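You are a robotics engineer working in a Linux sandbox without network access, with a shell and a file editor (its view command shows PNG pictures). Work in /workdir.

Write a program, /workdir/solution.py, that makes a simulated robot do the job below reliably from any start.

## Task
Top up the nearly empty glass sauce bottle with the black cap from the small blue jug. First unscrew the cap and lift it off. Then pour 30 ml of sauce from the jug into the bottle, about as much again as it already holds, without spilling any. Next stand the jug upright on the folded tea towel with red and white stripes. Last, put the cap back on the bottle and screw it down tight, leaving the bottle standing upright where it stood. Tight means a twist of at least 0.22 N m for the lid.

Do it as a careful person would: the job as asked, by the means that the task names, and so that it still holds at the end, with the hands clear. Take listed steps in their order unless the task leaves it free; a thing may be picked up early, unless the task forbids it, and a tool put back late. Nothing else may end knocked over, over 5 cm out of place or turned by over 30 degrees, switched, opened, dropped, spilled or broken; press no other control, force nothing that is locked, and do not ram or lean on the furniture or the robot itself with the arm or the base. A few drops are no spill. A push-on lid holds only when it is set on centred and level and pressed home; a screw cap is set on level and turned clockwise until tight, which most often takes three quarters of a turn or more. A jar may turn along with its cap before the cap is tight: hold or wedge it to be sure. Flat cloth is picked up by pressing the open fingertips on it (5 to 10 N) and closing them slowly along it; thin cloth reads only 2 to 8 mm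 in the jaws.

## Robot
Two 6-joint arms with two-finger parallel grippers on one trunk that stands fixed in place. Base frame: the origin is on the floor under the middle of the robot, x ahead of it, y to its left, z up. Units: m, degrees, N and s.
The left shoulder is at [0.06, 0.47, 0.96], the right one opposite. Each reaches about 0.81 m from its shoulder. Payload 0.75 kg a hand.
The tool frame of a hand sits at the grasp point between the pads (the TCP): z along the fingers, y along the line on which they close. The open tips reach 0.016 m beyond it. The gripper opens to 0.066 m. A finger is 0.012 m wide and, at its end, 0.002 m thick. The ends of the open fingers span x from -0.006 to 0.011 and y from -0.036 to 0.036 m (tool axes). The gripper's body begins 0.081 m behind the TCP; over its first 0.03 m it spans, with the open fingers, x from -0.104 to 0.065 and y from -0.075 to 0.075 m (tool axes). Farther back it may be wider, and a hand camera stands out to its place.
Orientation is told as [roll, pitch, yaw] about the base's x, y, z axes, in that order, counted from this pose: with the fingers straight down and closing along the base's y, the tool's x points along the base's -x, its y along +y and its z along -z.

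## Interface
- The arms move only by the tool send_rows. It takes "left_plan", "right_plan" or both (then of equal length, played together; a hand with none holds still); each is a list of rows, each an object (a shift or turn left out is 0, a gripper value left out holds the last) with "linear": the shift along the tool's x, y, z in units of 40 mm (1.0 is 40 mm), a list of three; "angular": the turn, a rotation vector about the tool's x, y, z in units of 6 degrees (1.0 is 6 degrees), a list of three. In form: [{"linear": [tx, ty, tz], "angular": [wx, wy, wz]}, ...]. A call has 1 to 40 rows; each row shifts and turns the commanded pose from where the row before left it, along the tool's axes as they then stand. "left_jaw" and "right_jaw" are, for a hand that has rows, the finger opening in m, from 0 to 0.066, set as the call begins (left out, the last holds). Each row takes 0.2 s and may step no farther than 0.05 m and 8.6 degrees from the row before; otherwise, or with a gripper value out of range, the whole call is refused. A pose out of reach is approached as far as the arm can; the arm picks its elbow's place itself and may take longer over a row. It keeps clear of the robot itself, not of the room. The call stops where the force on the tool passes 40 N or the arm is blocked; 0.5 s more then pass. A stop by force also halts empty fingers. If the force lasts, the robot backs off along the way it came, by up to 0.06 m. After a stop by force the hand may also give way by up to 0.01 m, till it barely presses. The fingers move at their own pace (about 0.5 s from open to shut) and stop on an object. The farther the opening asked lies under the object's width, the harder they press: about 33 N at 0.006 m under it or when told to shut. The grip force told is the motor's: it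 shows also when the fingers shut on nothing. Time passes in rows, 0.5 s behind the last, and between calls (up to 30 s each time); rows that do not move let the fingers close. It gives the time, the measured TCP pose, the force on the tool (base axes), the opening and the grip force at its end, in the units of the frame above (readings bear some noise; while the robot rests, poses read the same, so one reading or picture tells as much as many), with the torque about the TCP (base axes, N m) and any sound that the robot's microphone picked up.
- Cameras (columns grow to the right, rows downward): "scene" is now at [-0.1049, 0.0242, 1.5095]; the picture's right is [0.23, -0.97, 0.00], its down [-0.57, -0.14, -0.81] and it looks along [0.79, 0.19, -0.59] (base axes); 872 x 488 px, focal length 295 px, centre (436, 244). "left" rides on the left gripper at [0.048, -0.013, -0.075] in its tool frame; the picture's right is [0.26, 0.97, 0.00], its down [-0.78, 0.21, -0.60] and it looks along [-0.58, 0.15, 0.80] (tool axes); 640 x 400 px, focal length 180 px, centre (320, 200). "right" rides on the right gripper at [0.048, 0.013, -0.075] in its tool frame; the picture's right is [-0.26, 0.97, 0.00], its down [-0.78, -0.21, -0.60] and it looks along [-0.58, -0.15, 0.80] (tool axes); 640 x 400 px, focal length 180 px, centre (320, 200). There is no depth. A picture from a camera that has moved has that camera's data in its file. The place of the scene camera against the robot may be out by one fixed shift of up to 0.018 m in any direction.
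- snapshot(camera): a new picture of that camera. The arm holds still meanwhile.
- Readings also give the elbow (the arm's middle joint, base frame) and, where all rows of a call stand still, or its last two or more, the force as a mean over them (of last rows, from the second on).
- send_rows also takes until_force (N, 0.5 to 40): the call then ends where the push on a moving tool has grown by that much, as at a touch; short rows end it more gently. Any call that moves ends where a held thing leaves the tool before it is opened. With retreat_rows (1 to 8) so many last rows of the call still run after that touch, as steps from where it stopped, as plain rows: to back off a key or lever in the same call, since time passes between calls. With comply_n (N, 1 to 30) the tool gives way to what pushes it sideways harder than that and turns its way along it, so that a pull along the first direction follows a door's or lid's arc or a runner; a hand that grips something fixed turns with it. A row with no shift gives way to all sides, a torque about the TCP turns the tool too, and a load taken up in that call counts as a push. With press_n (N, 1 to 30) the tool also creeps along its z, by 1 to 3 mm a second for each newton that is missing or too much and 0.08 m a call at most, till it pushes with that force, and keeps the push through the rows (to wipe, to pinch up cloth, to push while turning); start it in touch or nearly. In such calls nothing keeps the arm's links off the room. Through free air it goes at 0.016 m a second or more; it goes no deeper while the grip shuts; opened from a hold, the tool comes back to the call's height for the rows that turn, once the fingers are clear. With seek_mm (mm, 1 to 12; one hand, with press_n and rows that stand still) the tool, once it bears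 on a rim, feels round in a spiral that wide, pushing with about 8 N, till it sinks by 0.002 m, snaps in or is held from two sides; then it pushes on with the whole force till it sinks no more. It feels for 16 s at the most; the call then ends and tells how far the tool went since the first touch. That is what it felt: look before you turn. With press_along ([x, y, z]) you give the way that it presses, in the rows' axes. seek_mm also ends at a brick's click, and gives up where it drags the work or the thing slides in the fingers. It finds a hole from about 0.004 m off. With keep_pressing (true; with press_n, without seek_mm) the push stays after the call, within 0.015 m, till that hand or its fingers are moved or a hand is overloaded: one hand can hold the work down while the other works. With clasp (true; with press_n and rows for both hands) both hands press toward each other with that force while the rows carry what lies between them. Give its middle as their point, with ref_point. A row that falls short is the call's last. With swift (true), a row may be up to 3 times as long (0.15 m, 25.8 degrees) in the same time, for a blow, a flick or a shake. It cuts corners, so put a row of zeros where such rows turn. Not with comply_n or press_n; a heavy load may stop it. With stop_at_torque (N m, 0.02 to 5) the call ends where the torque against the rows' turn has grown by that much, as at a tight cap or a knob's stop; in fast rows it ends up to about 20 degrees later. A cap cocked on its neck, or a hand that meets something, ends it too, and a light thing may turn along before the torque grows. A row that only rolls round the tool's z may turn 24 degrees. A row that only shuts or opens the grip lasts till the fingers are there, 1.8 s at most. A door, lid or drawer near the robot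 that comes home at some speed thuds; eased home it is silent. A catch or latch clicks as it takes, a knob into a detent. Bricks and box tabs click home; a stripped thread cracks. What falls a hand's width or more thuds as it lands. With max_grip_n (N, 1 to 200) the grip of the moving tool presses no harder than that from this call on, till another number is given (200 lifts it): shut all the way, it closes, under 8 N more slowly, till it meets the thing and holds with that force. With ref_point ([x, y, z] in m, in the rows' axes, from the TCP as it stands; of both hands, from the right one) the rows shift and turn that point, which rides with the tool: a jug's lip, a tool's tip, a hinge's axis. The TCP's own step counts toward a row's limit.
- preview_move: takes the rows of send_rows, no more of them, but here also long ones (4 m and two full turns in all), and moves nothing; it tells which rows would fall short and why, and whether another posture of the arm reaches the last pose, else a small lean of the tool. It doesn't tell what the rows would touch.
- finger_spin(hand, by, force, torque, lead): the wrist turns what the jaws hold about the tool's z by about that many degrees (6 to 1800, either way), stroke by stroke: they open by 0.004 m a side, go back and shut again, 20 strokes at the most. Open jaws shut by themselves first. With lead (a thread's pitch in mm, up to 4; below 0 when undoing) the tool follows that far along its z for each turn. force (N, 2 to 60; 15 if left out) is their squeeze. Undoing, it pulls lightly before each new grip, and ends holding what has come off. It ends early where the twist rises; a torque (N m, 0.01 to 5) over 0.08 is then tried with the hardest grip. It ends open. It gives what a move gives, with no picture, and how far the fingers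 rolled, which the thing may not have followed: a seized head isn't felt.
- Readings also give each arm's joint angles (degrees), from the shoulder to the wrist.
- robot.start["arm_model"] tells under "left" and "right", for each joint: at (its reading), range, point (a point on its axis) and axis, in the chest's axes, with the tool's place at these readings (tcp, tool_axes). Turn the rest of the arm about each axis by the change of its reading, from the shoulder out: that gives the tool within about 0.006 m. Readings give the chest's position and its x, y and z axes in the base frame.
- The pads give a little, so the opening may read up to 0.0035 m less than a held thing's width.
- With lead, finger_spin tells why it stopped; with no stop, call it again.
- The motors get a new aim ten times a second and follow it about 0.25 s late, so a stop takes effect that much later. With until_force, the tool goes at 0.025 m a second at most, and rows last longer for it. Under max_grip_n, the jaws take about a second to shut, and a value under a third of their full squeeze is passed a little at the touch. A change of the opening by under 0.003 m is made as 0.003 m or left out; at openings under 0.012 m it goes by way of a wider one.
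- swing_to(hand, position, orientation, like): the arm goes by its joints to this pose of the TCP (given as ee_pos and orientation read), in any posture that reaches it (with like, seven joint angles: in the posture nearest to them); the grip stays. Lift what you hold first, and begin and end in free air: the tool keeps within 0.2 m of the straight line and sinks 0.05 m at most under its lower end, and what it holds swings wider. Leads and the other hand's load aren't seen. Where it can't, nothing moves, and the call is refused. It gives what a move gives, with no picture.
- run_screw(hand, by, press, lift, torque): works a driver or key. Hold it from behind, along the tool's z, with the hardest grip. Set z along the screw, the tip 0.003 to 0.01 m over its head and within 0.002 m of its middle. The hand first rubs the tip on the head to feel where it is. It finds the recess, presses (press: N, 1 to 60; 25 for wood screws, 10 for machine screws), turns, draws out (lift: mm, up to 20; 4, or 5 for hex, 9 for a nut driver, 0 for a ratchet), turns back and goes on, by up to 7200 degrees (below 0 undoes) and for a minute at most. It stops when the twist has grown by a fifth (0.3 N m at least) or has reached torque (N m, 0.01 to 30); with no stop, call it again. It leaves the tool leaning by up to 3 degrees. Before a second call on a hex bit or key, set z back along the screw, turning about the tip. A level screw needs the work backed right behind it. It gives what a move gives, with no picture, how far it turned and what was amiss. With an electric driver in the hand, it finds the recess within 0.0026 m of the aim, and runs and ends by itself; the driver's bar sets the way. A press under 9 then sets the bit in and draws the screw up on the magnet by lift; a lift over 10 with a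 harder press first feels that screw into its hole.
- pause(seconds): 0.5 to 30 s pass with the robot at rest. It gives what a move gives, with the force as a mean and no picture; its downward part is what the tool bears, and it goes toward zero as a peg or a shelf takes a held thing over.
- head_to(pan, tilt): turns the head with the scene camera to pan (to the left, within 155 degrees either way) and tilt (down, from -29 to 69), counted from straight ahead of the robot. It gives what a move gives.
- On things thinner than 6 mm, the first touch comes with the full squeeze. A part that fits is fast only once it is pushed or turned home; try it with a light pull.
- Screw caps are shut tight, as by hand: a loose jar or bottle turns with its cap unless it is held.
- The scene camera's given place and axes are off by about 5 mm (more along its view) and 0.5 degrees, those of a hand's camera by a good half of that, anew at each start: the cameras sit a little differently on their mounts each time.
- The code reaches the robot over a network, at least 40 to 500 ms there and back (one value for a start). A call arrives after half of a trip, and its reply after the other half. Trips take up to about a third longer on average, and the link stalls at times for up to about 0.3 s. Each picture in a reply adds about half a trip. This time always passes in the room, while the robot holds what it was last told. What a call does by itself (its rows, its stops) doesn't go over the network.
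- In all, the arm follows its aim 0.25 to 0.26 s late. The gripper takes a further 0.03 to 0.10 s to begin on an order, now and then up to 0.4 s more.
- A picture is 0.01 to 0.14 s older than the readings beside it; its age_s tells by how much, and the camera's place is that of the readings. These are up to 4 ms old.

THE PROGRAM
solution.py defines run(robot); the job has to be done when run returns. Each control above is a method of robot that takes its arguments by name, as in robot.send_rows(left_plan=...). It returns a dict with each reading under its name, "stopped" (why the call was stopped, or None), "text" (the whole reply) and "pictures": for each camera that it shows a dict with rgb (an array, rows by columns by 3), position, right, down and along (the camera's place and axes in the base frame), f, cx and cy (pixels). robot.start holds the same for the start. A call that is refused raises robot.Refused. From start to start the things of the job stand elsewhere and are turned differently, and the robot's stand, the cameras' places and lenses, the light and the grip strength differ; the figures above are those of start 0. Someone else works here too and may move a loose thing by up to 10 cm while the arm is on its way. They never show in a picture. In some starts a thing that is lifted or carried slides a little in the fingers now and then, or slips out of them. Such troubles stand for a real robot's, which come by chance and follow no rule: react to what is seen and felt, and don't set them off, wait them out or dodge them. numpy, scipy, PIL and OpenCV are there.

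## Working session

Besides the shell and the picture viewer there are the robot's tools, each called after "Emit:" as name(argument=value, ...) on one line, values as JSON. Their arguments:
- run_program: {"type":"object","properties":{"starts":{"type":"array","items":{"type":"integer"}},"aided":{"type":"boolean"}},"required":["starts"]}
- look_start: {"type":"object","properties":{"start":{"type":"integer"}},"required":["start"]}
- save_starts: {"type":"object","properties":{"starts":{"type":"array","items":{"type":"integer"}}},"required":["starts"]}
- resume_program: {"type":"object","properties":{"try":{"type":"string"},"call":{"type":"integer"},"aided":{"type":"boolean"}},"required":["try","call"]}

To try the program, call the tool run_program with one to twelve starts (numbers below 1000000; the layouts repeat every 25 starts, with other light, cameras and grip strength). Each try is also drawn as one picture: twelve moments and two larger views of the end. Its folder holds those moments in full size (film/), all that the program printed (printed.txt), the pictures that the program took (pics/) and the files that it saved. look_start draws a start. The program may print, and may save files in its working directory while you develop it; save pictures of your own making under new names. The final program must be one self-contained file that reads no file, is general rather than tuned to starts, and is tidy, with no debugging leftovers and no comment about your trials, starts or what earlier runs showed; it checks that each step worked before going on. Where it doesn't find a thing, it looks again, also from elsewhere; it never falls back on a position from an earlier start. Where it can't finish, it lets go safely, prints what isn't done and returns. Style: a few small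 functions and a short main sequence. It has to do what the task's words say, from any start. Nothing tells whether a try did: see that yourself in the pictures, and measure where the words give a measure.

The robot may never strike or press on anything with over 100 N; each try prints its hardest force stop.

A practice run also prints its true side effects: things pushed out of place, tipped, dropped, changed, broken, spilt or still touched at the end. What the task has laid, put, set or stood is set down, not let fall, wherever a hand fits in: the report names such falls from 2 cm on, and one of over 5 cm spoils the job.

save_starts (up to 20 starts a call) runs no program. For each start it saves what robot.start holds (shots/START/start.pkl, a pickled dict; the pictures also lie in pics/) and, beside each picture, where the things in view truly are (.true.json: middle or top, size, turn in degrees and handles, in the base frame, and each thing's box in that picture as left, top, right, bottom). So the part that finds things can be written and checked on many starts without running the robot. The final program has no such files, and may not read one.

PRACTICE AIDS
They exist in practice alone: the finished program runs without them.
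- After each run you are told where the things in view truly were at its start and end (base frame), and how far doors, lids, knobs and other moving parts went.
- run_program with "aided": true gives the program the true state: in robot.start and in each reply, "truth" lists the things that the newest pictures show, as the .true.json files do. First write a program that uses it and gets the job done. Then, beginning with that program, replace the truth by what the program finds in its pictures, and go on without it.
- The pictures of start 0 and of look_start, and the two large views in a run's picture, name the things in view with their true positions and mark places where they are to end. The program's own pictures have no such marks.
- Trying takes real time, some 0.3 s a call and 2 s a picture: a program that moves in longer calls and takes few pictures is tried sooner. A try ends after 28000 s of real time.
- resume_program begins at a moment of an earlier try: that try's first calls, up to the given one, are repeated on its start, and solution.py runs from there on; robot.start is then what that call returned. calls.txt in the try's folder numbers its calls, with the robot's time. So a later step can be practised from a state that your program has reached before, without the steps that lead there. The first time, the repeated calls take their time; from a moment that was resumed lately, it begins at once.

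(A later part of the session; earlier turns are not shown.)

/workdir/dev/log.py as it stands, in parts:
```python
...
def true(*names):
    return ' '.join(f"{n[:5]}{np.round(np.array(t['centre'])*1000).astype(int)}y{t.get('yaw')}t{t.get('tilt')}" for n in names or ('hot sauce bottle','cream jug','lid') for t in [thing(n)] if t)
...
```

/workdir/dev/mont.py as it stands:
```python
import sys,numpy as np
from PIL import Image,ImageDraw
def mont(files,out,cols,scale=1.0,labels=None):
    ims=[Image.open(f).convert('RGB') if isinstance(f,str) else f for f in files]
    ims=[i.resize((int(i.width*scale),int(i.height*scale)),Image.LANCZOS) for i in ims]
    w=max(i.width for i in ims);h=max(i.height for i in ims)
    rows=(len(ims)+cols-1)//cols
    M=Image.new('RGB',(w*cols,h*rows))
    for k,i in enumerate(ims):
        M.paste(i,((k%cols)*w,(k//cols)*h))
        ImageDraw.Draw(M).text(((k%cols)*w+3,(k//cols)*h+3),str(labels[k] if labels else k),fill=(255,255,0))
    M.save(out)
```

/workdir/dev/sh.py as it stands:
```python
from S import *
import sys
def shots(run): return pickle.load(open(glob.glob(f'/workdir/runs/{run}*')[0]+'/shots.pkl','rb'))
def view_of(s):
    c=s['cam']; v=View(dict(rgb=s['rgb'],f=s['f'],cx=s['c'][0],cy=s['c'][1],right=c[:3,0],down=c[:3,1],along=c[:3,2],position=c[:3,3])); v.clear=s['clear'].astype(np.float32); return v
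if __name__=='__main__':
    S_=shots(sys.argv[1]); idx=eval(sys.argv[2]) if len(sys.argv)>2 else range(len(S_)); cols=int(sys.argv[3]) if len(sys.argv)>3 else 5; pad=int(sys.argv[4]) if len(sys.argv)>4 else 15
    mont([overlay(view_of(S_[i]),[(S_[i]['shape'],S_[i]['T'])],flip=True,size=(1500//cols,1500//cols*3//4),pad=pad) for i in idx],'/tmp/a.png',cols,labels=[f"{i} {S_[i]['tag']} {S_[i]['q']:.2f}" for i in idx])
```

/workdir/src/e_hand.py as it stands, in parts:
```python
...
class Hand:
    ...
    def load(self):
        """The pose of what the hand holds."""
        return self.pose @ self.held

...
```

Emit:
run_program(starts=[3,28,11,21,22], aided=true)

```text
start 3: the program ran to its end; ended at 264 s after 117 calls; force stops 0; side effects: cream jug is still touched; picture: runs/028_start3/film.png
truly, at the start (base frame, m): hot sauce bottle middle [0.571, 0.138, 0.999], turned -119.0 degrees; cream jug middle [0.34, 0.187, 0.965], turned -86.0 degrees; folded tea towel middle [0.401, -0.012, 0.923], turned -97.0 degrees; lid middle [0.571, 0.138, 1.078], turned -119.0 degrees; empty seltzer can middle [0.368, 0.55, 0.976], turned -90.0 degrees; date stamp middle [0.344, 0.34, 0.954], turned -90.0 degrees; empty seltzer can middle [0.368, 0.635, 0.976], turned -90.0 degrees; empty seltzer can middle [0.368, 0.72, 0.976], turned -90.0 degrees; label card middle [0.504, 0.37, 0.916], turned 0.0 degrees; can crusher ram middle [0.628, 0.6, 1.134], slid to -0.0 (shut 0.0, open 0.126); can crusher lever middle [0.675, 0.556, 1.301], turned to -0.0 degrees (shut 0.0, open 115.0)
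truly, at the end (base frame, m): hot sauce bottle middle [0.571, 0.138, 0.999], turned -119.0 degrees; cream jug middle [0.329, 0.139, 0.974], turned -56.0 degrees; folded tea towel middle [0.401, -0.012, 0.923], turned -97.0 degrees; lid middle [0.571, 0.138, 1.078], turned -119.0 degrees; date stamp middle [0.344, 0.34, 0.954], turned -90.0 degrees; label card middle [0.504, 0.37, 0.916], turned 0.0 degrees; empty carton middle [0.7, 0.085, 1.032], turned -90.0 degrees; returns cupboard drawer middle [0.489, 0.32, 0.751], slid to 0.0 (shut 0.0, open 0.42); empty carton middle [0.7, 0.2, 1.032], turned -90.0 degrees; empty carton middle [0.7, -0.03, 1.032], turned -90.0 degrees
truly, parts that move: can crusher ram slides from 0 (shut) to 126 (open) mm: -0 at the start, -0 to -0 on the way, -0 at the end; can crusher lever turns from 0 (shut) to 115 (open) degrees: -0 at the start, -0 to -0 on the way, -0 at the end; returns cupboard drawer slides from 0 (shut) to 420 (open) mm: 0 at the start, 0 to 0 on the way, 0 at the end
==  test at call 0
[1] #0 test/seek scene q0.54 [339. 214.] 97 
(0.55, 30) shut t1 w11.5 [0 0 0] m0.22 | lift t5 w10.5 [-1  2 -6] m0.47 | shake t6 w10.5 [ 1  2 -8] m0.16 | back t13 w10.5 [ 1  2 -4] m0.38
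(0.63, 42) shut t1 w12.6 [0 0 0] m0.14 | lift t14 w9.8 [-10  -5 -10] m0.39 | shake t23 w9.5 [-11  -2 -10] m0.11 | back t13 w9.5 [-13  -3 -14] m0.61
(0.7, 30) shut t0 w10.1 [0 0 0] m0.23 | lift t9 w8.4 [-5  3  1] m0.28 | shake t8 w8.4 [1 7 1] m0.25 | back t11 w8.4 [1 7 1] m0.55
Traceback (most recent call last):
  File "solution.py", line 1098, in log
    if look: L.check(JUG,tilt=10)
             ~~~~~~~^^^^^^^^^^^^^
  File "solution.py", line 631, in check
    self.held = inv(self.pose) @ self.find(shape, self.load, loose, tilt, twist)
                                 ~~~~~~~~~^^^^^^^^^^^^^^^^^^^^^^^^^^^^^^^^^^^^^^
  File "solution.py", line 626, in find
    raise Trouble(f'the {self.name} hand does not see its thing where it should be')
<run_path>.Trouble: the left hand does not see its thing where it should be
calls 117 clock 263.3 real 1058 {'snapshot': 65.9, 'send_rows': 925.2, 'pause': 26.6} cpu 41 22:41:28

start 28: the program ran to its end; ended at 261 s after 137 calls; force stops 0; side effects: none; picture: runs/028_start28/film.png
truly, at the start (base frame, m): hot sauce bottle middle [0.571, 0.138, 0.999], turned -119.0 degrees; cream jug middle [0.34, 0.187, 0.965], turned -86.0 degrees; folded tea towel middle [0.401, -0.012, 0.923], turned -97.0 degrees; lid middle [0.571, 0.138, 1.078], turned -119.0 degrees; empty seltzer can middle [0.368, 0.55, 0.976], turned -90.0 degrees; date stamp middle [0.344, 0.34, 0.954], turned -90.0 degrees; empty seltzer can middle [0.368, 0.635, 0.976], turned -90.0 degrees; empty seltzer can middle [0.368, 0.72, 0.976], turned -90.0 degrees; label card middle [0.504, 0.37, 0.916], turned 0.0 degrees; can crusher ram middle [0.628, 0.6, 1.134], slid to -0.0 (shut 0.0, open 0.126); can crusher lever middle [0.675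, 0.556, 1.301], turned to -0.0 degrees (shut 0.0, open 115.0)
truly, at the end (base frame, m): hot sauce bottle middle [0.571, 0.138, 0.999], turned -119.0 degrees; cream jug middle [0.32, 0.114, 0.965], turned -91.0 degrees; folded tea towel middle [0.401, -0.012, 0.923], turned -97.0 degrees; lid middle [0.571, 0.138, 1.078], turned -119.0 degrees; date stamp middle [0.344, 0.34, 0.954], turned -90.0 degrees; label card middle [0.504, 0.37, 0.916], turned 0.0 degrees; returns cupboard drawer middle [0.489, 0.32, 0.751], slid to 0.0 (shut 0.0, open 0.42)
truly, parts that move: can crusher ram slides from 0 (shut) to 126 (open) mm: -0 at the start, -0 to -0 on the way, -0 at the end; can crusher lever turns from 0 (shut) to 115 (open) degrees: -0 at the start, -0 to -0 on the way, -0 at the end; returns cupboard drawer slides from 0 (shut) to 420 (open) mm: 0 at the start, 0 to 0 on the way, 0 at the end
==  test at call 0
[1] #0 test/seek scene q0.53 [332. 203.] 95 
(0.55, 30) shut t1 w11.6 [0 0 0] m0.19 | lift t6 w10.5 [ 0  3 -7] m0.45 | shake t6 w10.5 [ 1  3 -9] m0.37 | back t14 w10.5 [ 2  3 -6] m0.25
(0.63, 42) shut t1 w12.6 [0 0 0] m0.32 | lift t13 w9.5 [-3  1 -7] m0.35 | shake t14 w9.5 [-9 -2 -7] m0.23 | back t10 w9.5 [-11  -4  -6] m0.23
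(0.7, 30) shut t2 w8.8 [0 0 0] m0.25 | lift t3 w8.5 [2 1 1] m0.16 | shake t2 w8.5 [2 1 2] m0.31 | back t14 w8.5 [2 2 2] m0.20
(0.36, 35) shut t0 w8.8 [0 0 0] m0.31 | lift t14 w7.5 [0 1 4] m0.11 | shake t20 w7.8 [4 6 9] m0.38 | back t3 w7.8 [ 9 11 17] m0.20
calls 137 clock 261.0 real 1084 {'snapshot': 51.2, 'send_rows': 937.6, 'pause': 45.3} cpu 47 22:40:37

start 11: the program ran to its end; ended at 196 s after 112 calls; force stops 0; side effects: none; picture: runs/028_start11/film.png
truly, at the start (base frame, m): hot sauce bottle middle [0.629, 0.234, 0.999], turned -123.0 degrees; cream jug middle [0.438, 0.229, 0.965], turned -109.0 degrees; folded tea towel middle [0.415, -0.01, 0.923], turned 144.0 degrees; lid middle [0.629, 0.234, 1.078], turned -123.0 degrees; empty seltzer can middle [0.368, 0.45, 0.976], turned -90.0 degrees; empty seltzer can middle [0.368, 0.535, 0.976], turned -90.0 degrees; empty seltzer can middle [0.368, 0.62, 0.976], turned -90.0 degrees; date stamp middle [0.378, 0.347, 0.954], turned -90.0 degrees; can crusher ram middle [0.628, 0.5, 1.134], slid to -0.0 (shut 0.0, open 0.126); label card middle [0.538, 0.377, 0.916], turned 0.0 degrees; can crusher lever middle [0.675, 0.456, 1.301], turned to -0.0 degrees (shut 0.0, open 115.0)
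truly, at the end (base frame, m): hot sauce bottle middle [0.629, 0.234, 0.999], turned -123.0 degrees; cream jug middle [0.447, 0.218, 0.965], turned -90.0 degrees; folded tea towel middle [0.415, -0.01, 0.923], turned 144.0 degrees; lid middle [0.629, 0.234, 1.078], turned -123.0 degrees; date stamp middle [0.378, 0.347, 0.954], turned -90.0 degrees; label card middle [0.538, 0.377, 0.916], turned 0.0 degrees; returns cupboard drawer middle [0.489, 0.22, 0.751], slid to 0.0 (shut 0.0, open 0.42); empty seltzer can middle [0.368, 0.45, 0.976], turned -90.0 degrees; empty carton middle [0.7, 0.1, 1.032], turned -90.0 degrees; empty carton middle [0.7, -0.015, 1.032], turned -90.0 degrees; empty seltzer can middle [0.368, 0.535, 0.976], turned -90.0 degrees; lid middle [0.81, 0.2, 1.034], turned 180.0 degrees; empty carton middle [0.7, -0.13, 1.032], turned -90.0 degrees; spare jar middle [0.81, 0.2, 0.976], turned -180.0 degrees; can crusher ram middle [0.628, 0.5, 1.134], slid to -0.0 (shut 0.0, open 0.126)
truly, parts that move: can crusher ram slides from 0 (shut) to 126 (open) mm: -0 at the start, -0 to -0 on the way, -0 at the end; can crusher lever turns from 0 (shut) to 115 (open) degrees: -0 at the start, -0 to -0 on the way, -0 at the end; returns cupboard drawer slides from 0 (shut) to 420 (open) mm: 0 at the start, 0 to 0 on the way, 0 at the end
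==  test at call 0
[1] #0 test/seek scene q0.54 [449. 253.] 71 
(0.55, 30) shut t1 w11.3 [0 0 0] m0.11 | lift t6 w11.0 [ 6  2 -3] m0.55 | shake t4 w10.1 [9 2 5] m0.28 | back t14 w10.1 [11  3  6] m0.26
(0.63, 42) shut t0 w11.7 [0 0 0] m0.21 | lift t9 w10.1 [-5 -3 -7] m0.32 | shake t15 w9.9 [ 3  9 -5] m0.37 | back t12 w9.5 [ 5 11 -1] m0.23
(0.7, 30) shut t1 w9.2 [0 0 0] m0.17 | lift t4 w9.2 [1 1 1] m0.53 | shake t3 w9.2 [1 1 1] m0.49 | back t13 w9.2 [ 0  1 -1] m0.23
calls 112 clock 196.1 real 511 {'snapshot': 20.1, 'send_rows': 420.3, 'pause': 30.7} cpu 36 22:40:38

start 21: the program ran to its end; ended at 100 s after 49 calls; force stops 0; side effects: cream jug is still touched; picture: runs/028_start21/film.png
truly, at the start (base frame, m): hot sauce bottle middle [0.659, 0.287, 0.999], turned 18.0 degrees; cream jug middle [0.533, 0.287, 0.965], turned 148.0 degrees; folded tea towel middle [0.426, 0.033, 0.923], turned -108.0 degrees; lid middle [0.659, 0.287, 1.078], turned 18.0 degrees; empty seltzer can middle [0.418, 0.5, 0.976], turned -90.0 degrees; empty seltzer can middle [0.418, 0.585, 0.976], turned -90.0 degrees; date stamp middle [0.428, 0.411, 0.954], turned -90.0 degrees; empty seltzer can middle [0.418, 0.67, 0.976], turned -90.0 degrees; label card middle [0.588, 0.441, 0.916], turned 0.0 degrees; can crusher ram middle [0.678, 0.55, 1.134], slid to -0.0 (shut 0.0, open 0.126); can crusher lever middle [0.725, 0.506, 1.301], turned to -0.0 degrees (shut 0.0, open 115.0)
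truly, at the end (base frame, m): hot sauce bottle middle [0.659, 0.287, 0.999], turned 18.0 degrees; cream jug middle [0.501, 0.299, 0.965], turned 128.0 degrees; folded tea towel middle [0.426, 0.033, 0.923], turned -108.0 degrees; lid middle [0.659, 0.287, 1.078], turned 18.0 degrees; date stamp middle [0.428, 0.411, 0.954], turned -90.0 degrees; label card middle [0.588, 0.441, 0.916], turned 0.0 degrees; empty seltzer can middle [0.418, 0.5, 0.976], turned -90.0 degrees; returns cupboard drawer middle [0.539, 0.27, 0.751], slid to 0.0 (shut 0.0, open 0.42); empty seltzer can middle [0.418, 0.585, 0.976], turned -90.0 degrees; empty seltzer can middle [0.418, 0.67, 0.976], turned -90.0 degrees; empty carton middle [0.75, 0.15, 1.032], turned -90.0 degrees; can crusher ram middle [0.678, 0.55, 1.134], slid to -0.0 (shut 0.0, open 0.126); spare jar middle [0.86, 0.25, 0.976], turned -180.0 degrees; lid middle [0.86, 0.25, 1.034], turned 180.0 degrees; empty carton middle [0.75, 0.035, 1.032], turned -90.0 degrees
truly, parts that move: can crusher ram slides from 0 (shut) to 126 (open) mm: -0 at the start, -0 to -0 on the way, -0 at the end; can crusher lever turns from 0 (shut) to 115 (open) degrees: -0 at the start, -0 to -0 on the way, -0 at the end; returns cupboard drawer slides from 0 (shut) to 420 (open) mm: 0 at the start, 0 to 0 on the way, 0 at the end
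==  test at call 0
[1] #0 test/seek scene q0.60 [534. 266.] -32 
(0.55, 30) shut t2 w10.9 [0 0 0] m0.09 | lift t12 w9.5 [-1 -9  2] m0.48 | shake t17 w9.5 [ -1 -12   5] m0.26 | back t11 w9.5 [ -5 -14   4] m0.18
Traceback (most recent call last):
  File "solution.py", line 1066, in wrapped
    save(job,step.__name__); return step(job)
                                    ~~~~^^^^^
  File "solution.py", line 1100, in test
    pose=take(L,JUG,pose,lambda p:p@grip,.009,(.06,.03)); log('shut',False)
  File "solution.py", line 841, in take
    raise Trouble(f'the {hand.name} hand did not get a proper hold')
<run_path>.Trouble: the left hand did not get a proper hold
calls 49 clock 100.3 real 466 {'snapshot': 23.0, 'send_rows': 406.2, 'pause': 10.2} cpu 22 22:40:37

start 22: the program ran to its end; ended at 175 s after 84 calls; force stops 1, the hardest at 40 N; side effects: cream jug is still touched; picture: runs/028_start22/film.png
truly, at the start (base frame, m): hot sauce bottle middle [0.496, 0.06, 0.999], turned -7.0 degrees; cream jug middle [0.39, 0.189, 0.965], turned 1.0 degrees; folded tea towel middle [0.486, -0.118, 0.923], turned -17.0 degrees; lid middle [0.496, 0.06, 1.078], turned -7.0 degrees; empty seltzer can middle [0.368, 0.45, 0.976], turned -90.0 degrees; empty seltzer can middle [0.368, 0.535, 0.976], turned -90.0 degrees; empty seltzer can middle [0.368, 0.62, 0.976], turned -90.0 degrees; date stamp middle [0.279, 0.24, 0.954], turned -90.0 degrees; can crusher ram middle [0.628, 0.5, 1.134], slid to -0.0 (shut 0.0, open 0.126); label card middle [0.439, 0.27, 0.916], turned 0.0 degrees; can crusher lever middle [0.675, 0.456, 1.301], turned to -0.0 degrees (shut 0.0, open 115.0)
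truly, at the end (base frame, m): hot sauce bottle middle [0.496, 0.06, 0.999], turned -7.0 degrees; cream jug middle [0.461, 0.22, 0.995], turned -36.0 degrees; folded tea towel middle [0.486, -0.118, 0.923], turned -17.0 degrees; lid middle [0.496, 0.06, 1.078], turned -7.0 degrees; label card middle [0.443, 0.272, 0.916], turned -1.0 degrees; empty carton middle [0.7, 0.1, 1.032], turned -90.0 degrees; date stamp middle [0.279, 0.24, 0.954], turned -90.0 degrees; returns cupboard drawer middle [0.489, 0.22, 0.751], slid to 0.0 (shut 0.0, open 0.42); empty seltzer can middle [0.368, 0.45, 0.976], turned -90.0 degrees; empty carton middle [0.7, -0.015, 1.032], turned -90.0 degrees; lid middle [0.81, 0.2, 1.034], turned 180.0 degrees; spare jar middle [0.81, 0.2, 0.976], turned -180.0 degrees; can crusher ram middle [0.628, 0.5, 1.134], slid to -0.0 (shut 0.0, open 0.126); empty seltzer can middle [0.368, 0.535, 0.976], turned -90.0 degrees; empty carton middle [0.7, -0.13, 1.032], turned -90.0 degrees; can crusher lever middle [0.675, 0.456, 1.301], turned to -0.0 degrees (shut 0.0, open 115.0)
truly, parts that move: can crusher ram slides from 0 (shut) to 126 (open) mm: -0 at the start, -0 to -0 on the way, -0 at the end; can crusher lever turns from 0 (shut) to 115 (open) degrees: -0 at the start, -0 to -0 on the way, -0 at the end; returns cupboard drawer slides from 0 (shut) to 420 (open) mm: 0 at the start, 0 to 0 on the way, 0 at the end
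==  test at call 0
[1] #0 test/seek scene q0.52 [369. 184.] -177 
(0.55, 30) shut t0 w11.5 [0 0 0] m0.21 | lift t14 w9.3 [-4 -4  6] m0.26 | shake t14 w9.3 [-9 -3  6] m0.08 | back t5 w9.3 [-10  -8   5] m0.47
(0.63, 42) shut t1 w12.2 [0 0 0] m0.35 | lift t16 w9.6 [12  0  3] m0.26 | shake t27 w9.3 [18 -6 12] m0.46 | back t27 w9.3 [10 -4 16] m0.40
[84] test/carry/move/follow/send ['stopped in row 4 (left hand): the force on the tool passed its limit at 40 N (the readings are from after the stop); the commanded pose is now the measured one']
Traceback (most recent call last):
  File "solution.py", line 605, in carry
    self.move(pose @ inv(self.held), **how)
    ~~~~~~~~~^^^^^^^^^^^^^^^^^^^^^^^^^^^^^^
  File "solution.py", line 583, in move
    self.follow(path[1:], jaw)
    ~~~~~~~~~~~^^^^^^^^^^^^^^^
  File "solution.py", line 576, in follow
    raise Trouble(f'the {self.name} hand was stopped: {stopped}')
<run_path>.Trouble: the left hand was stopped: stopped in row 4 (left hand): the force on the tool passed its limit at 40 N (the readings are from after the stop); the commanded pose is now the measured one
calls 84 clock 175.2 real 810 {'snapshot': 36.6, 'send_rows': 711.2, 'pause': 21.4} cpu 37 22:40:37
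```

```bash
cd /workdir; cat dev/f7.py; cat dev/sub.py; cd dev; OMP_NUM_THREADS=1 python3 -c "
from sh import *
s=shots('026_start6')[-1]
for t in s['truth'][:5]: print(t)
"; for r in 018 019; do tail -40 ../runs/${r}_start12/printed.txt | cut -c1-170; done
```

```text
def rel(R_,tag=''):
    b,l=thing(R_,'hot sauce bottle'),thing(R_,'lid')
    if b and l: print(tag,'d',round(norm(np.subtract(l['centre'],b['centre']))*1000,1),'yaw',wrap(l['yaw']-b['yaw']),'byaw',b['yaw'],'tilts',b['tilt'],l['tilt'],b['centre'],'w',R_['left_grip_width'],[x[:150] for x in heard(R_) if 'sound' in x or 'stopped' in x or 'hear' in x],end=' ')
def roll(hand,by,per=10,**kw):
    n=int(np.ceil(abs(by)/per)); hand.aim=hand.aim@turn(z=by); return hand.send([{'angular':[0,0,by/n/6]}]*n,**kw)
def mk(robot,name,R_):
    h=Hand.__new__(Hand); h.robot,h.name,h.readings,h.side=robot,name,R_,1 if name=='left' else -1; h.bias=-SAG; h.aim=forward(h.side,h.joints-SAG); return h
def run(robot):
    R_=dict(robot.start); L,R=mk(robot,'left',R_),mk(robot,'right',R_)
    L1=L.pose; R1=R.pose
    L.move(L1@shift(z=-.025),.001); roll(L,20)
    up=-L1[:3,2]; x=np.array([0,0,-1.]); x=x-up*(x@up); x/=norm(x); M0=np.eye(4); M0[:3,:3]=np.array([x,np.cross(up,x),up]).T; M0[:3,3]=apply(L1,[0,0,.0205-.0095])
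    C=inv(M0@shift(z=-.0095))@L1@turn(z=20)
    def d():
        b,l=thing(R_,'hot sauce bottle'),thing(R_,'lid'); v=np.subtract(l['centre'],b['centre'])@M0[:3,:3]*1000
        r=(inv(R.pose@inv(R1)@M0)@L.pose@inv(C))[:3,3]*1000
        return f"({v[0]:.0f},{v[1]:.0f},{v[2]:.0f})t{b['tilt']},{l['tilt']} r({r[0]:.0f},{r[1]:.0f},{r[2]:.1f})"
    def go(*keys,rest=False):
        P=[L.pose]+[M@shift(dx/1000,0,h/1000)@turn(y=a)@C for dx,h,a in keys]
        L.follow(trace(1,[p for a,b in zip(P,P[1:]) for p in glide(a,b,.002,2)]),rest=rest); return d()
    Mb=M0
    for ox,oy,al in TRIALS:
        R.move(R1,.002); M=Mb@shift(ox/1000,oy/1000,0)
        L.move(M@shift(.005,0,.012)@turn(y=al)@C,.001); out=[(ox,oy,al),d()]
        out+=['down',go((5,-6,al))]; h=(inv(M)@L.pose@inv(C))[2,3]*1000
        out+=['up',go((5,h+2,al)),'slide',go((-6,h+1.5,al)),'level',go((-5,h-4,0)),'press',go((-1,h-10,0))]
        print(*out,flush=True)
        b,l=thing(R_,'hot sauce bottle'),thing(R_,'lid')
        if norm(np.subtract(l['centre'],b['centre']))<.086: Mb=put(Mb,apply(L.pose,[0,0,.011])-(R.pose-R1)[:3,3]); print('SEATED')
        L.follow(trace(1,glide(L.pose,L.pose@shift(z=-.025),.005)))
def sub(p,a,b):
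    p='/workdir/'+p; s=open(p).read(); assert a in s,(p,a); open(p,'w').write(s.replace(a,b))
def between(p,a,b,new):
    p='/workdir/'+p; s=open(p).read(); i=s.index(a); j=s.index(b,i) if b else len(s); open(p,'w').write(s[:i]+new+s[j:])
{'name': 'hot sauce bottle', 'centre': [0.535, 0.164, 0.999], 'size': [0.048, 0.048, 0.168], 'yaw': -133.0, 'tilt': 0, 'foot_top_z': [0.915, 1.083]}
{'name': 'cream jug', 'centre': [0.485, -0.071, 1.15], 'size': [0.115, 0.075, 0.1], 'yaw': -41.0, 'tilt': 58, 'foot_top_z': [1.066, 1.235], 'handles': [[0.499, -0.094, 1.198]]}
{'name': 'folded tea towel', 'centre': [0.518, -0.088, 0.923], 'size': [0.166, 0.216, 0.017], 'yaw': -88.0, 'tilt': 0, 'foot_top_z': [0.915, 0.932]}
{'name': 'lid', 'centre': [0.535, 0.164, 1.078], 'size': [0.03, 0.03, 0.016], 'yaw': -133.0, 'tilt': 0, 'foot_top_z': [1.07, 1.086]}
{'name': 'empty carton', 'centre': [0.7, -0.03, 1.032], 'size': [0.095, 0.095, 0.235], 'yaw': -90.0, 'tilt': 0, 'foot_top_z': [0.915, 1.15]}
(0, 0) true(-0,-2,95) t30,30 read[-0.7  0.  -3.2] down true(-0,-1,92) t30,30 read[0.3 0.5 0.3]
(1, 0) true(0,-3,96) t30,30 read[ 0.5 -0.4 -3.6] down true(-0,-3,85) t30,30 read[ 0.6 -0.3  7.7]
(0, 1) true(1,-2,97) t30,30 read[ 0.4 -0.1 -4.1] down true(-1,-1,92) t30,31 read[0.4 1.  0.3]
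(-1, 0) true(-2,-3,95) t30,30 read[-1.5 -0.8 -2.9] down true(-2,-2,91) t30,31 read[-1.4  0.3  0.5]
(0, -1) true(-1,-4,96) t29,30 read[-0.6 -0.6 -3.6] down true(-1,-3,91) t29,30 read[-0.  -1.4  0.9]
(0, 0) true(-1,-3,96) t29,30 read[ 0.2 -0.6 -4.2] down true(-1,-3,91) t29,31 read[ 0.6 -0.4  0.9]
(2, 0) true(-0,-3,98) t29,30 read[ 1.2 -0.8 -5.9] down true(0,-2,91) t28,30 read[1.6 0.1 1.1]
(0, 2) true(-1,-1,96) t28,30 read[ 0.1  1.8 -3.7] down true(-2,1,93) t29,30 read[-1.3  3.2  0.4]
(-2, 0) true(-4,-2,95) t28,30 read[-2.3  0.1 -3.4] down true(-4,-2,92) t29,30 read[-3.   0.9  0.6]
(0, -2) true(-1,-3,93) t28,30 read[-0.4 -1.  -0.2] down true(-1,-4,92) t28,31 read[ 1.2 -1.3  0.8]
(0, 0) true(-1,-3,96) t28,30 read[ 0.5 -0.5 -3.6] down true(-1,-1,91) t28,31 read[1.1 0.1 1. ]
(1.5, 1.5) true(-2,-2,95) t28,30 read[-0.   1.  -2.2] down true(-2,-2,91) t28,31 read[0.4 0.4 1.1]
(-1.5, 1.5) true(-4,-1,96) t27,30 read[-2.   1.3 -4. ] down true(-3,-1,92) t28,30 read[-1.   2.   0.7]
(-1.5, -1.5) true(-5,-4,95) t27,30 read[-3.  -1.7 -2.8] down true(-4,-3,91) t27,31 read[-1.1 -2.2  1. ]
(1.5, -1.5) true(-1,-4,96) t27,30 read[ 0.8 -1.8 -3.8] down true(-2,-2,92) t27,30 read[ 1.  -1.   1.3]
(0, 0) true(-4,-3,96) t27,30 read[-0.8 -0.2 -4.1] down true(-3,-3,91) t27,31 read[ 0.  -0.8  0.9]
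(3, 0) true(-1,-2,97) t26,30 read[ 2.7  0.2 -3.7] down true(-0,-1,92) t26,31 read[3.  0.5 1. ]
(0, 3) true(-3,1,95) t26,30 read[-0.3  2.5 -2.4] down true(-2,2,92) t26,31 read[0.8 3.  1.3]
(-3, 0) true(-6,-1,96) t26,30 read[-2.9  1.5 -2.6] down true(-7,0,93) t26,30 read[-3.6  1.9  1.1]
(0, -3) true(-3,-5,96) t25,30 read[-0.2 -3.5 -3.4] down true(-2,-5,92) t25,30 read[ 0.8 -2.8  1.7]
(0, 0) true(-4,-2,97) t25,30 read[-0.5  0.1 -3.5] down true(-3,-1,92) t25,30 read[0.9 0.5 1.8]
(0, 0, 22) (7,-4,102)t30,52 r(5,0,11.7) down (8,-2,88)t30,53 r(5,2,-0.3) up (8,-3,90)t30,52 r(5,1,1.0) slide (-1,-1,86)t29,52 r(-3,3,-3.0) level (-6,-0,83)t27,27 r(-5,4,-
SEATED
(0, 2, 22) (5,0,101)t29,49 r(1,4,11.9) down (5,0,90)t29,50 r(0,4,-0.4) up (4,-0,96)t29,50 r(-1,3,5.6) slide (-4,2,90)t27,49 r(-8,7,0.6) level (-9,3,87)t27,28 r(-8,6,-6.1)
SEATED
(0, -2, 22) (5,-2,95)t28,48 r(1,2,5.0) down (6,0,90)t27,49 r(1,5,-0.0) up (5,-1,92)t27,49 r(1,4,1.4) slide (-3,2,91)t24,49 r(-8,8,-0.2) level (-8,3,91)t23,27 r(-10,7,-3.3
(3, 0, 22) (9,0,100)t23,48 r(3,5,8.7) down (9,2,88)t23,49 r(3,7,-1.8) up (10,-0,91)t23,49 r(3,5,-0.1) slide (-1,2,90)t21,49 r(-7,8,-2.0) level (-4,3,91)t20,28 r(-8,8,-3.5
(-3, 0, 22) (4,-2,103)t20,49 r(-4,5,10.3) down (3,-3,85)t20,49 r(-4,3,-7.3) up (3,-3,88)t20,49 r(-4,4,-3.6) slide (-7,-4,86)t18,49 r(-15,4,-6.7) level (-11,-3,85)t18,27 r
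SEATED
(0, 4, 22) (6,2,93)t18,49 r(-3,10,-1.3) down (5,-1,72)t18,49 r(-4,7,-21.6) up (6,1,73)t18,49 r(-3,9,-21.3) slide (-5,-0,72)t18,48 r(-15,9,-23.0) level (-8,2,70)t19,27 r(-
SEATED
(0, -4, 22) (7,-2,81)t19,49 r(-5,8,-14.4) down (7,-2,60)t19,49 r(-4,8,-35.7) up (7,-3,62)t19,49 r(-4,8,-35.0) slide (-4,-2,60)t19,49 r(-15,8,-37.2) level (-7,-1,58)t20,27
SEATED
(2, 3, 22) (6,-0,73)t20,50 r(-5,11,-24.1) down (7,-1,53)t20,49 r(-4,11,-43.5) up (6,-1,56)t20,50 r(-5,10,-41.0) slide (-5,-1,55)t20,50 r(-16,11,-42.2) level (-7,-1,56)t20
SEATED
(-2, -3, 22) (6,-3,68)t20,49 r(-5,7,-28.8) down (5,-5,50)t20,49 r(-5,6,-46.8) up (5,-6,53)t20,49 r(-6,5,-44.2) slide (-6,-5,50)t20,49 r(-17,6,-46.5) level (-8,-6,51)t20,2
SEATED
```

```bash
cd /workdir; grep -l seek_mm dev/*.py runs/*/solution.py; for r in 015_start12 016_start12 017_start12; do echo == $r; tail -22 runs/$r/printed.txt | cut -c1-330; done; cat runs/019_start12/printed.txt | head -6 | cut -c1-330
```

```text
dev/f4.py
runs/016_start12/solution.py
== 015_start12
over d 99.1 yaw -44.0 byaw -15.0 tilts 30 31 [0.276, 0.083, 1.123] w 0.0283 [] L [ -0.1  -2.  -18. ] 163.0 R [-0.1  0.3 -0.4] Mz 0.03 Fz 2.2
down d 91.5 yaw -45.0 byaw -14.0 tilts 31 32 [0.28, 0.08, 1.12] w 0.0283 [] L [ 1.2 -2.3 -5.5] 163.0 R [ 1.3 -2.1  4.2] Mz 0.05 Fz -12.5
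press d 91.7 yaw -45.0 byaw -14.0 tilts 31 32 [0.281, 0.079, 1.119] w 0.0283 [] L [ 1.4 -2.2 -4.2] 163.0 R [ 1.3 -2.4  5.8] Mz 0.08 Fz -11.7
["left joints allow a turn about the tool's z of: [330.0, -10.0]"]
roll d 82.4 yaw -88.0 byaw -14.0 tilts 31 31 [0.283, 0.079, 1.118] w 0.0283 [] L [ 1.3 -0.4  6.8] 124.0 R [ 1.5 -4.1  6.8] Mz -0.07 Fz -9.5
roll d 82.3 yaw -125.0 byaw -14.0 tilts 31 32 [0.285, 0.077, 1.117] w 0.0283 [] L [ 0.9 -1.1  9.4] 84.0 R [ 2.6 -5.3  9. ] Mz -0.07 Fz -11.1
roll d 81.0 yaw -160.0 byaw -14.0 tilts 32 32 [0.288, 0.076, 1.115] w 0.0283 [] L [ 0.1 -2.6 12.8] 44.0 R [ 3.5 -7.2 11.8] Mz -0.09 Fz -13.6
roll d 81.2 yaw 160.0 byaw -14.0 tilts 32 32 [0.288, 0.075, 1.114] w 0.0283 [] L [-0.2 -4.1 14.7] 4.0 R [ 3.6 -7.6 13.1] Mz -0.14 Fz -14.3
roll d 80.2 yaw 114.0 byaw -14.0 tilts 30 31 [0.289, 0.075, 1.113] w 0.0283 [] L [ 1.7 -3.9 16.8] -36.0 R [ 2.8 -7.7 14.2] Mz -0.08 Fz -20.9
roll d 79.6 yaw 73.0 byaw -13.0 tilts 31 32 [0.29, 0.074, 1.111] w 0.0283 [] L [ 1.6 -3.5 19.9] -76.0 R [ 3.  -8.7 16.7] Mz -0.1 Fz -17.1
roll d 79.2 yaw 39.0 byaw -13.0 tilts 32 32 [0.291, 0.074, 1.11] w 0.0283 [] L [ 0.9 -3.9 21.4] -115.0 R [ 2.4 -8.5 17.5] Mz -0.4 Fz -20.3
roll d 80.2 yaw 34.0 byaw -35.0 tilts 32 32 [0.288, 0.068, 1.109] w 0.0283 [] L [ 4.8 -1.5 23.8] -154.0 R [-0.1 -5.3 16.4] Mz -0.71 Fz -11.9
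more d 79.8 yaw 36.0 byaw -47.0 tilts 33 33 [0.287, 0.067, 1.109] w 0.0283 [] L [ 5.2 -0.2 24.3] -164.0 R [-1.1 -5.  15.5] Mz -0.51 Fz -12.8
more d 79.6 yaw 37.0 byaw -54.0 tilts 34 34 [0.287, 0.065, 1.11] w 0.0283 [] L [ 4.8 -0.4 24.8] -172.0 R [-1.4 -5.3 15.4] Mz -1.02 Fz -12.2
== 016_start12
wig (0, 0, 0) (3,-5,102) t30,31 rd-20 down (2,-4,92) t31,32 rd-10 ccw (1,-1,92) t28,32 rd-9 more (2,-2,91) t27,32 rd-9
wig (0, 2, 0) (2,-2,105) t27,32 rd-22 down (1,-2,92) t27,32 rd-9 ccw (2,-2,87) t30,32 rd-5 more (3,-2,83) t30,30 rd-0
wig (2, 0, 0) (4,-5,99) t30,31 rd-16 down (3,-4,92) t31,31 rd-10 ccw (2,-5,92) t27,30 rd-9 more (3,-6,92) t27,31 rd-9
wig (-2, 0, 0) (-0,-5,104) t26,31 rd-21 down (-1,-5,91) t26,31 rd-9 ccw (-3,-1,92) t25,30 rd-9 more (-3,-1,92) t25,30 rd-9
wig (0, -2, 0) (1,-7,104) t25,31 rd-21 down (-2,-7,92) t26,32 rd-10 ccw (-3,-3,93) t23,30 rd-9 more (-2,-2,91) t23,31 rd-9
wig (0, 4, 0) (0,-2,105) t22,31 rd-22 down (1,-2,91) t23,31 rd-9 ccw (2,1,92) t25,30 rd-9 more (1,1,91) t25,31 rd-9
wig (4, 0, 0) (4,-5,104) t24,31 rd-20 down (3,-3,92) t25,31 rd-8 ccw (3,0,92) t26,30 rd-9 more (3,0,92) t26,30 rd-9
wig (0, 0, 8) (-1,-3,100) t25,35 rd-18 down (-2,-3,94) t26,35 rd-11 ccw (-5,4,92) t24,34 rd-10 more (-3,4,92) t23,35 rd-10
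circ (0, 4, 0) (1,1,106) t23,31 rd-22 down (-2,-0,92) t23,31 rd-9 circ (-3,0,92) t23,32 rd-9 circ (-2,-0,92) t22,32 rd-8
circ (-4, 0, 0) (-5,-3,103) t22,31 rd-21 down (-6,-2,93) t23,32 rd-9 circ (-4,-4,92) t22,32 rd-9 circ (-5,-7,88) t20,31 rd-4
circ (0, -6, 0) (1,-10,104) t20,31 rd-20 down (-1,-8,91) t21,31 rd-8 circ (0,-15,88) t20,31 rd-4 circ (0,-15,87) t20,31 rd-3
seek (0, 4, 0) (-0,-0,99) t20,31 rd-16 down (0,1,91) t21,32 rd-8 seek (5,2,91) t19,33 rd-7 ["left joints allow a turn about the tool's z of: [280.0, -70.0]", 'the left tool went since the first touch: [0.0051, -0.0079, -0.0044]']
seek (-4, 0, 0) (-3,-4,106) t18,31 rd-22 down (-2,-4,89) t18,31 rd-4 seek (4,-2,85) t17,34 rd-1 ["left joints allow a turn about the tool's z of: [270.0, -70.0]", 'the left tool went since the first touch: [0.0063, -0.0105, -0.0051]']
seek (0, -6, 0) (1,-10,107) t17,31 rd-21 down (-0,-10,87) t17,31 rd-2 seek (-2,-19,32) t26,32 rd57 ["left joints allow a turn about the tool's z of: [270.0, -70.0]", 'the left tool went since the first touch: [0.0151, -0.0117, -0.0182]']
== 017_start12
H [69.2  3.4 -8.3] [-127.5  -18.7  115.6]
cap left q 0.2 moved [-3.2 -8.6 -2. ] [1.7 1.4 4. ]
cap left q 0.18 moved [-1.2 -1.6 -2.7] [ 0.6 -3.6  0.4]
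cap left q 0.21 moved [-1.1 -0.6  1. ] [ 0.1 -0.8 -0.6]
at left q 0.2 moved [-1.2  0.1  0.4] [ 0.2 -0.3 -0.5]
cap in tool [ 0.5 -0.1  3.4] [155.7  90.3   0.1] [  65.   -7.   77.   -7.   79. -155.]
grip 0.028
   lid-bottle 79.5 yaw 0.0 tilts 30 30 [0.279, 0.078, 1.114] F [1.9, -4.3, 5.2] [1.4, 2.6, 0.3] M [0.23, 0.14, 0.03] 0.028 []
None [ 65.  -7.  77.  -7.  79. 164.] [ 0.5 -0.1 -1. ] [-0 [ 2.4 -1.2 -0.1] [-0.1  0.2 -0.2]
   lid-bottle 83.2 yaw -45.0 tilts 30 30 [0.28, 0.077, 1.113] F [-2.1, 1.5, -0.7] [-0.2, 0.3, 0.2] M [0.04, -0.06, 0.03] 0.028 []
   lid-bottle 107.2 yaw -55.0 tilts 30 30 [0.28, 0.077, 1.114] F [1.6, -2.9, 3.8] [0.8, 1.0, -0.1] M [0.35, 0.29, 0.02] 0.028 []
(0, 0, 0, 12) (3,-1,105)t30,38 down (5,-2,92)t31,38 slide (2,-1,90)t30,38 level (-0,-1,92)t31,32
(0, 3, 0, 12) (4,3,105)t30,38 down (5,1,91)t31,38 slide (2,1,91)t30,38 level (2,4,92)t30,31
(0, -3, 0, 12) (3,-3,106)t29,37 down (5,-4,92)t30,38 slide (5,-4,93)t29,38 level (-0,-1,92)t28,31
(3, 0, 0, 12) (7,-3,106)t28,38 down (9,-3,91)t28,38 slide (7,-2,91)t27,38 level (5,-1,92)t27,32
(-3, 0, 0, 12) (0,-4,106)t27,38 down (0,-4,93)t27,38 slide (-1,-4,94)t27,38 level (-3,-2,91)t26,32
(2, 2, 3, 12) (6,-3,109)t25,37 down (8,-4,93)t25,38 slide (5,-4,93)t25,38 level (3,-3,92)t24,31
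(-2, -2, -3, 12) (2,-7,102)t24,38 down (3,-8,93)t24,38 slide (3,-9,92)t24,38 level (-1,-5,92)t22,32
(0, 4, 0, 18) (4,-2,108)t22,42 down (6,-3,92)t21,42 slide (3,-4,92)t20,43 level (-3,-3,83)t19,30
(0, -4, 0, 18) (4,-11,104)t19,42 down (4,-12,84)t19,42 slide (-5,-11,81)t19,42 level (-4,-10,77)t19,30
(3, 3, 0, 18) (6,-9,99)t18,42 down (5,-10,77)t18,42 slide (-4,-8,79)t18,43 level (-3,-7,72)t18,30
(-3, -3, 0, 18) (1,-13,93)t19,42 down (-0,-13,73)t19,42 slide (-7,-12,70)t19,42 level (-6,-10,67)t19,30
(0, 0, 22) (7,-4,102)t30,52 r(5,0,11.7) down (8,-2,88)t30,53 r(5,2,-0.3) up (8,-3,90)t30,52 r(5,1,1.0) slide (-1,-1,86)t29,52 r(-3,3,-3.0) level (-6,-0,83)t27,27 r(-5,4,-10.8) press (-4,-0,82)t28,28 r(-4,3,-10.3)
SEATED
(0, 2, 22) (5,0,101)t29,49 r(1,4,11.9) down (5,0,90)t29,50 r(0,4,-0.4) up (4,-0,96)t29,50 r(-1,3,5.6) slide (-4,2,90)t27,49 r(-8,7,0.6) level (-9,3,87)t27,28 r(-8,6,-6.1) press (-6,2,83)t27,27 r(-5,4,-10.4)
SEATED
(0, -2, 22) (5,-2,95)t28,48 r(1,2,5.0) down (6,0,90)t27,49 r(1,5,-0.0) up (5,-1,92)t27,49 r(1,4,1.4) slide (-3,2,91)t24,49 r(-8,8,-0.2) level (-8,3,91)t23,27 r(-10,7,-3.3) press (-6,2,91)t24,28 r(-9,6,-2.8)
(3, 0, 22) (9,0,100)t23,48 r(3,5,8.7) down (9,2,88)t23,49 r(3,7,-1.8) up (10,-0,91)t23,49 r(3,5,-0.1) slide (-1,2,90)t21,49 r(-7,8,-2.0) level (-4,3,91)t20,28 r(-8,8,-3.5) press (-2,2,91)t21,29 r(-6,7,-3.3)
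```

```bash
cd /workdir; cat dev/tplan.py; cat dev/layouts.py | head -30; python3 -c "
import json
for t in json.load(open('shots/0/pics/000_scene.true.json'))['things']: print(t['name'],t['centre'],t['size'],t.get('yaw'))"
```

```text
from S import *
import sys,time
def erased(s,*things):
    p=load(f'/workdir/shots/{s}/pics/000_scene.png'); v=View(p); m=sum(v.silhouette([x for part in sh for x in part[0]],T) for sh,T in things); m=cv2.dilate(m,disc(3))
    p['rgb']=cv2.inpaint(p['rgb'],(m>0).astype(np.uint8),3,cv2.INPAINT_TELEA); return View(p)
PARK=shift(.36,-.36,1.13)@body_grip(50)
if __name__=='__main__':
  for s in eval(sys.argv[1]):
    v=View(load(f'/workdir/shots/{s}/pics/000_scene.png')); B,J=pickle.load(open(f'/workdir/shots/{s}/found.pkl','rb')); out=[s]; t0=time.time()
    if s%25==10: J=put(truth(s)['jug'],J[:3,3])
    try:
        out+=[plan_bottle_pick(Survey(v),B),choose.last]
        M=Survey(erased(s,(BOTTLE,B)),J); g=plan_jug_pick(M,J); out+=[choose.last]
        J1=plan_jug_move(M,shift(z=.07)@J@g,inv(g)); out+=['J',J1[:2,3].round(2),round(bearing(J1[:3,0])),choose.last]
        M=Survey(erased(s,(BOTTLE,B),(JUG,J))); side=plan_handle(M,J1)
        P,h=plan_stand(M,J1,side,PARK,None); out+=['P',P[:2,3].round(2),h,choose.last]
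    except Trouble as e: out+=[e]
    print(*out,'%.0fs'%(time.time()-t0),flush=True)
from lib0 import *
from PIL import Image,ImageDraw
from mont import mont
def T(s):
    return json.load(open(f'../shots/{s}/pics/000_scene.true.json'))['things']
def layout(s):
    t=T(s); g=lambda n:[x for x in t if x['name']==n]
    L=dict(bottle=g('hot sauce bottle')[0],jug=g('cream jug')[0],towel=g('folded tea towel')[0],stamp=g('date stamp'),cans=g('empty seltzer can'),ram=g('can crusher ram'),other=[x for x in t if x['name'] not in('hot sauce bottle','cream jug','folded tea towel','date stamp','empty seltzer can','lid','can crusher ram','can crusher lever','label card')])
    return L
if __name__=='__main__':
  ims=[]
  for s in range(25):
    L=layout(s); im=Image.new('RGB',(340,200),'white'); d=ImageDraw.Draw(im)
    f=lambda x,y:((.65-y)*310,(.85-x)*310)
    def circ(c,r,col): a,b=f(*c[:2]); d.ellipse([a-r*310,b-r*310,a+r*310,b+r*310],fill=col)
    def box(c,sz,yaw,col):
        d.polygon([f(*(np.array(c)+rot([0,0,yaw])@[a*sz[0]/2,b*sz[1]/2,0])[:2]) for a,b in((1,1),(1,-1),(-1,-1),(-1,1))],fill=col)
    for x in np.arange(.3,.85,.1): d.line([f(x,.7),f(x,-.5)],fill=(230,230,230))
    for y in np.arange(-.4,.7,.1): d.line([f(.2,y),f(.9,y)],fill=(230,230,230) if abs(y)>.01 else (150,150,150))
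    box(L['towel']['centre'],L['towel']['size'],L['towel']['yaw'],(255,150,150))
    circ(L['bottle']['centre'],.024,(160,0,0)); j=L['jug']; circ(j['centre'],.037,'blue'); circ(np.array(j['centre'])+.06*dirv(j['yaw']),.013,'blue')
    b=L['bottle']; circ(np.array(b['centre'])+.028*dirv(b['yaw']),.007,'green')
    for x in L['stamp']: box(x['centre'],x['size'],x['yaw'],'black')
    for x in L['cans']: circ(x['centre'],.033,'orange')
    for x in L['ram']:
        circ(x['centre'],.05,'cyan')
        for k in range(3): box([x['centre'][0]+.072,x['centre'][1]-.4-.115*k,0],[.095,.095],0,'gray')
    for x in L['other']: print(s,x['name'],x['centre'],x.get('size'))
    ims.append(im)
  mont(ims,'/tmp/a.png',5)
hot sauce bottle [0.542, 0.097, 0.999] [0.048, 0.048, 0.168] 124.0
cream jug [0.482, 0.187, 0.965] [0.115, 0.075, 0.1] 180.0
folded tea towel [0.366, -0.09, 0.923] [0.166, 0.216, 0.017] 151.0
lid [0.542, 0.097, 1.078] [0.03, 0.03, 0.016] 124.0
empty seltzer can [0.368, 0.485, 0.976] [0.066, 0.066, 0.122] -90.0
empty seltzer can [0.368, 0.4, 0.976] [0.066, 0.066, 0.122] -90.0
empty seltzer can [0.368, 0.57, 0.976] [0.066, 0.066, 0.122] -90.0
date stamp [0.378, 0.247, 0.954] [0.062, 0.032, 0.078] -90.0Traceback (most recent call last):
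  File "<string>", line 3, in <module>
    for t in json.load(open('shots/0/pics/000_scene.true.json'))['things']: print(t['name'],t['centre'],t['size'],t.get('yaw'))
                                                                                                        ~^^^^^^^^
KeyError: 'size'
```

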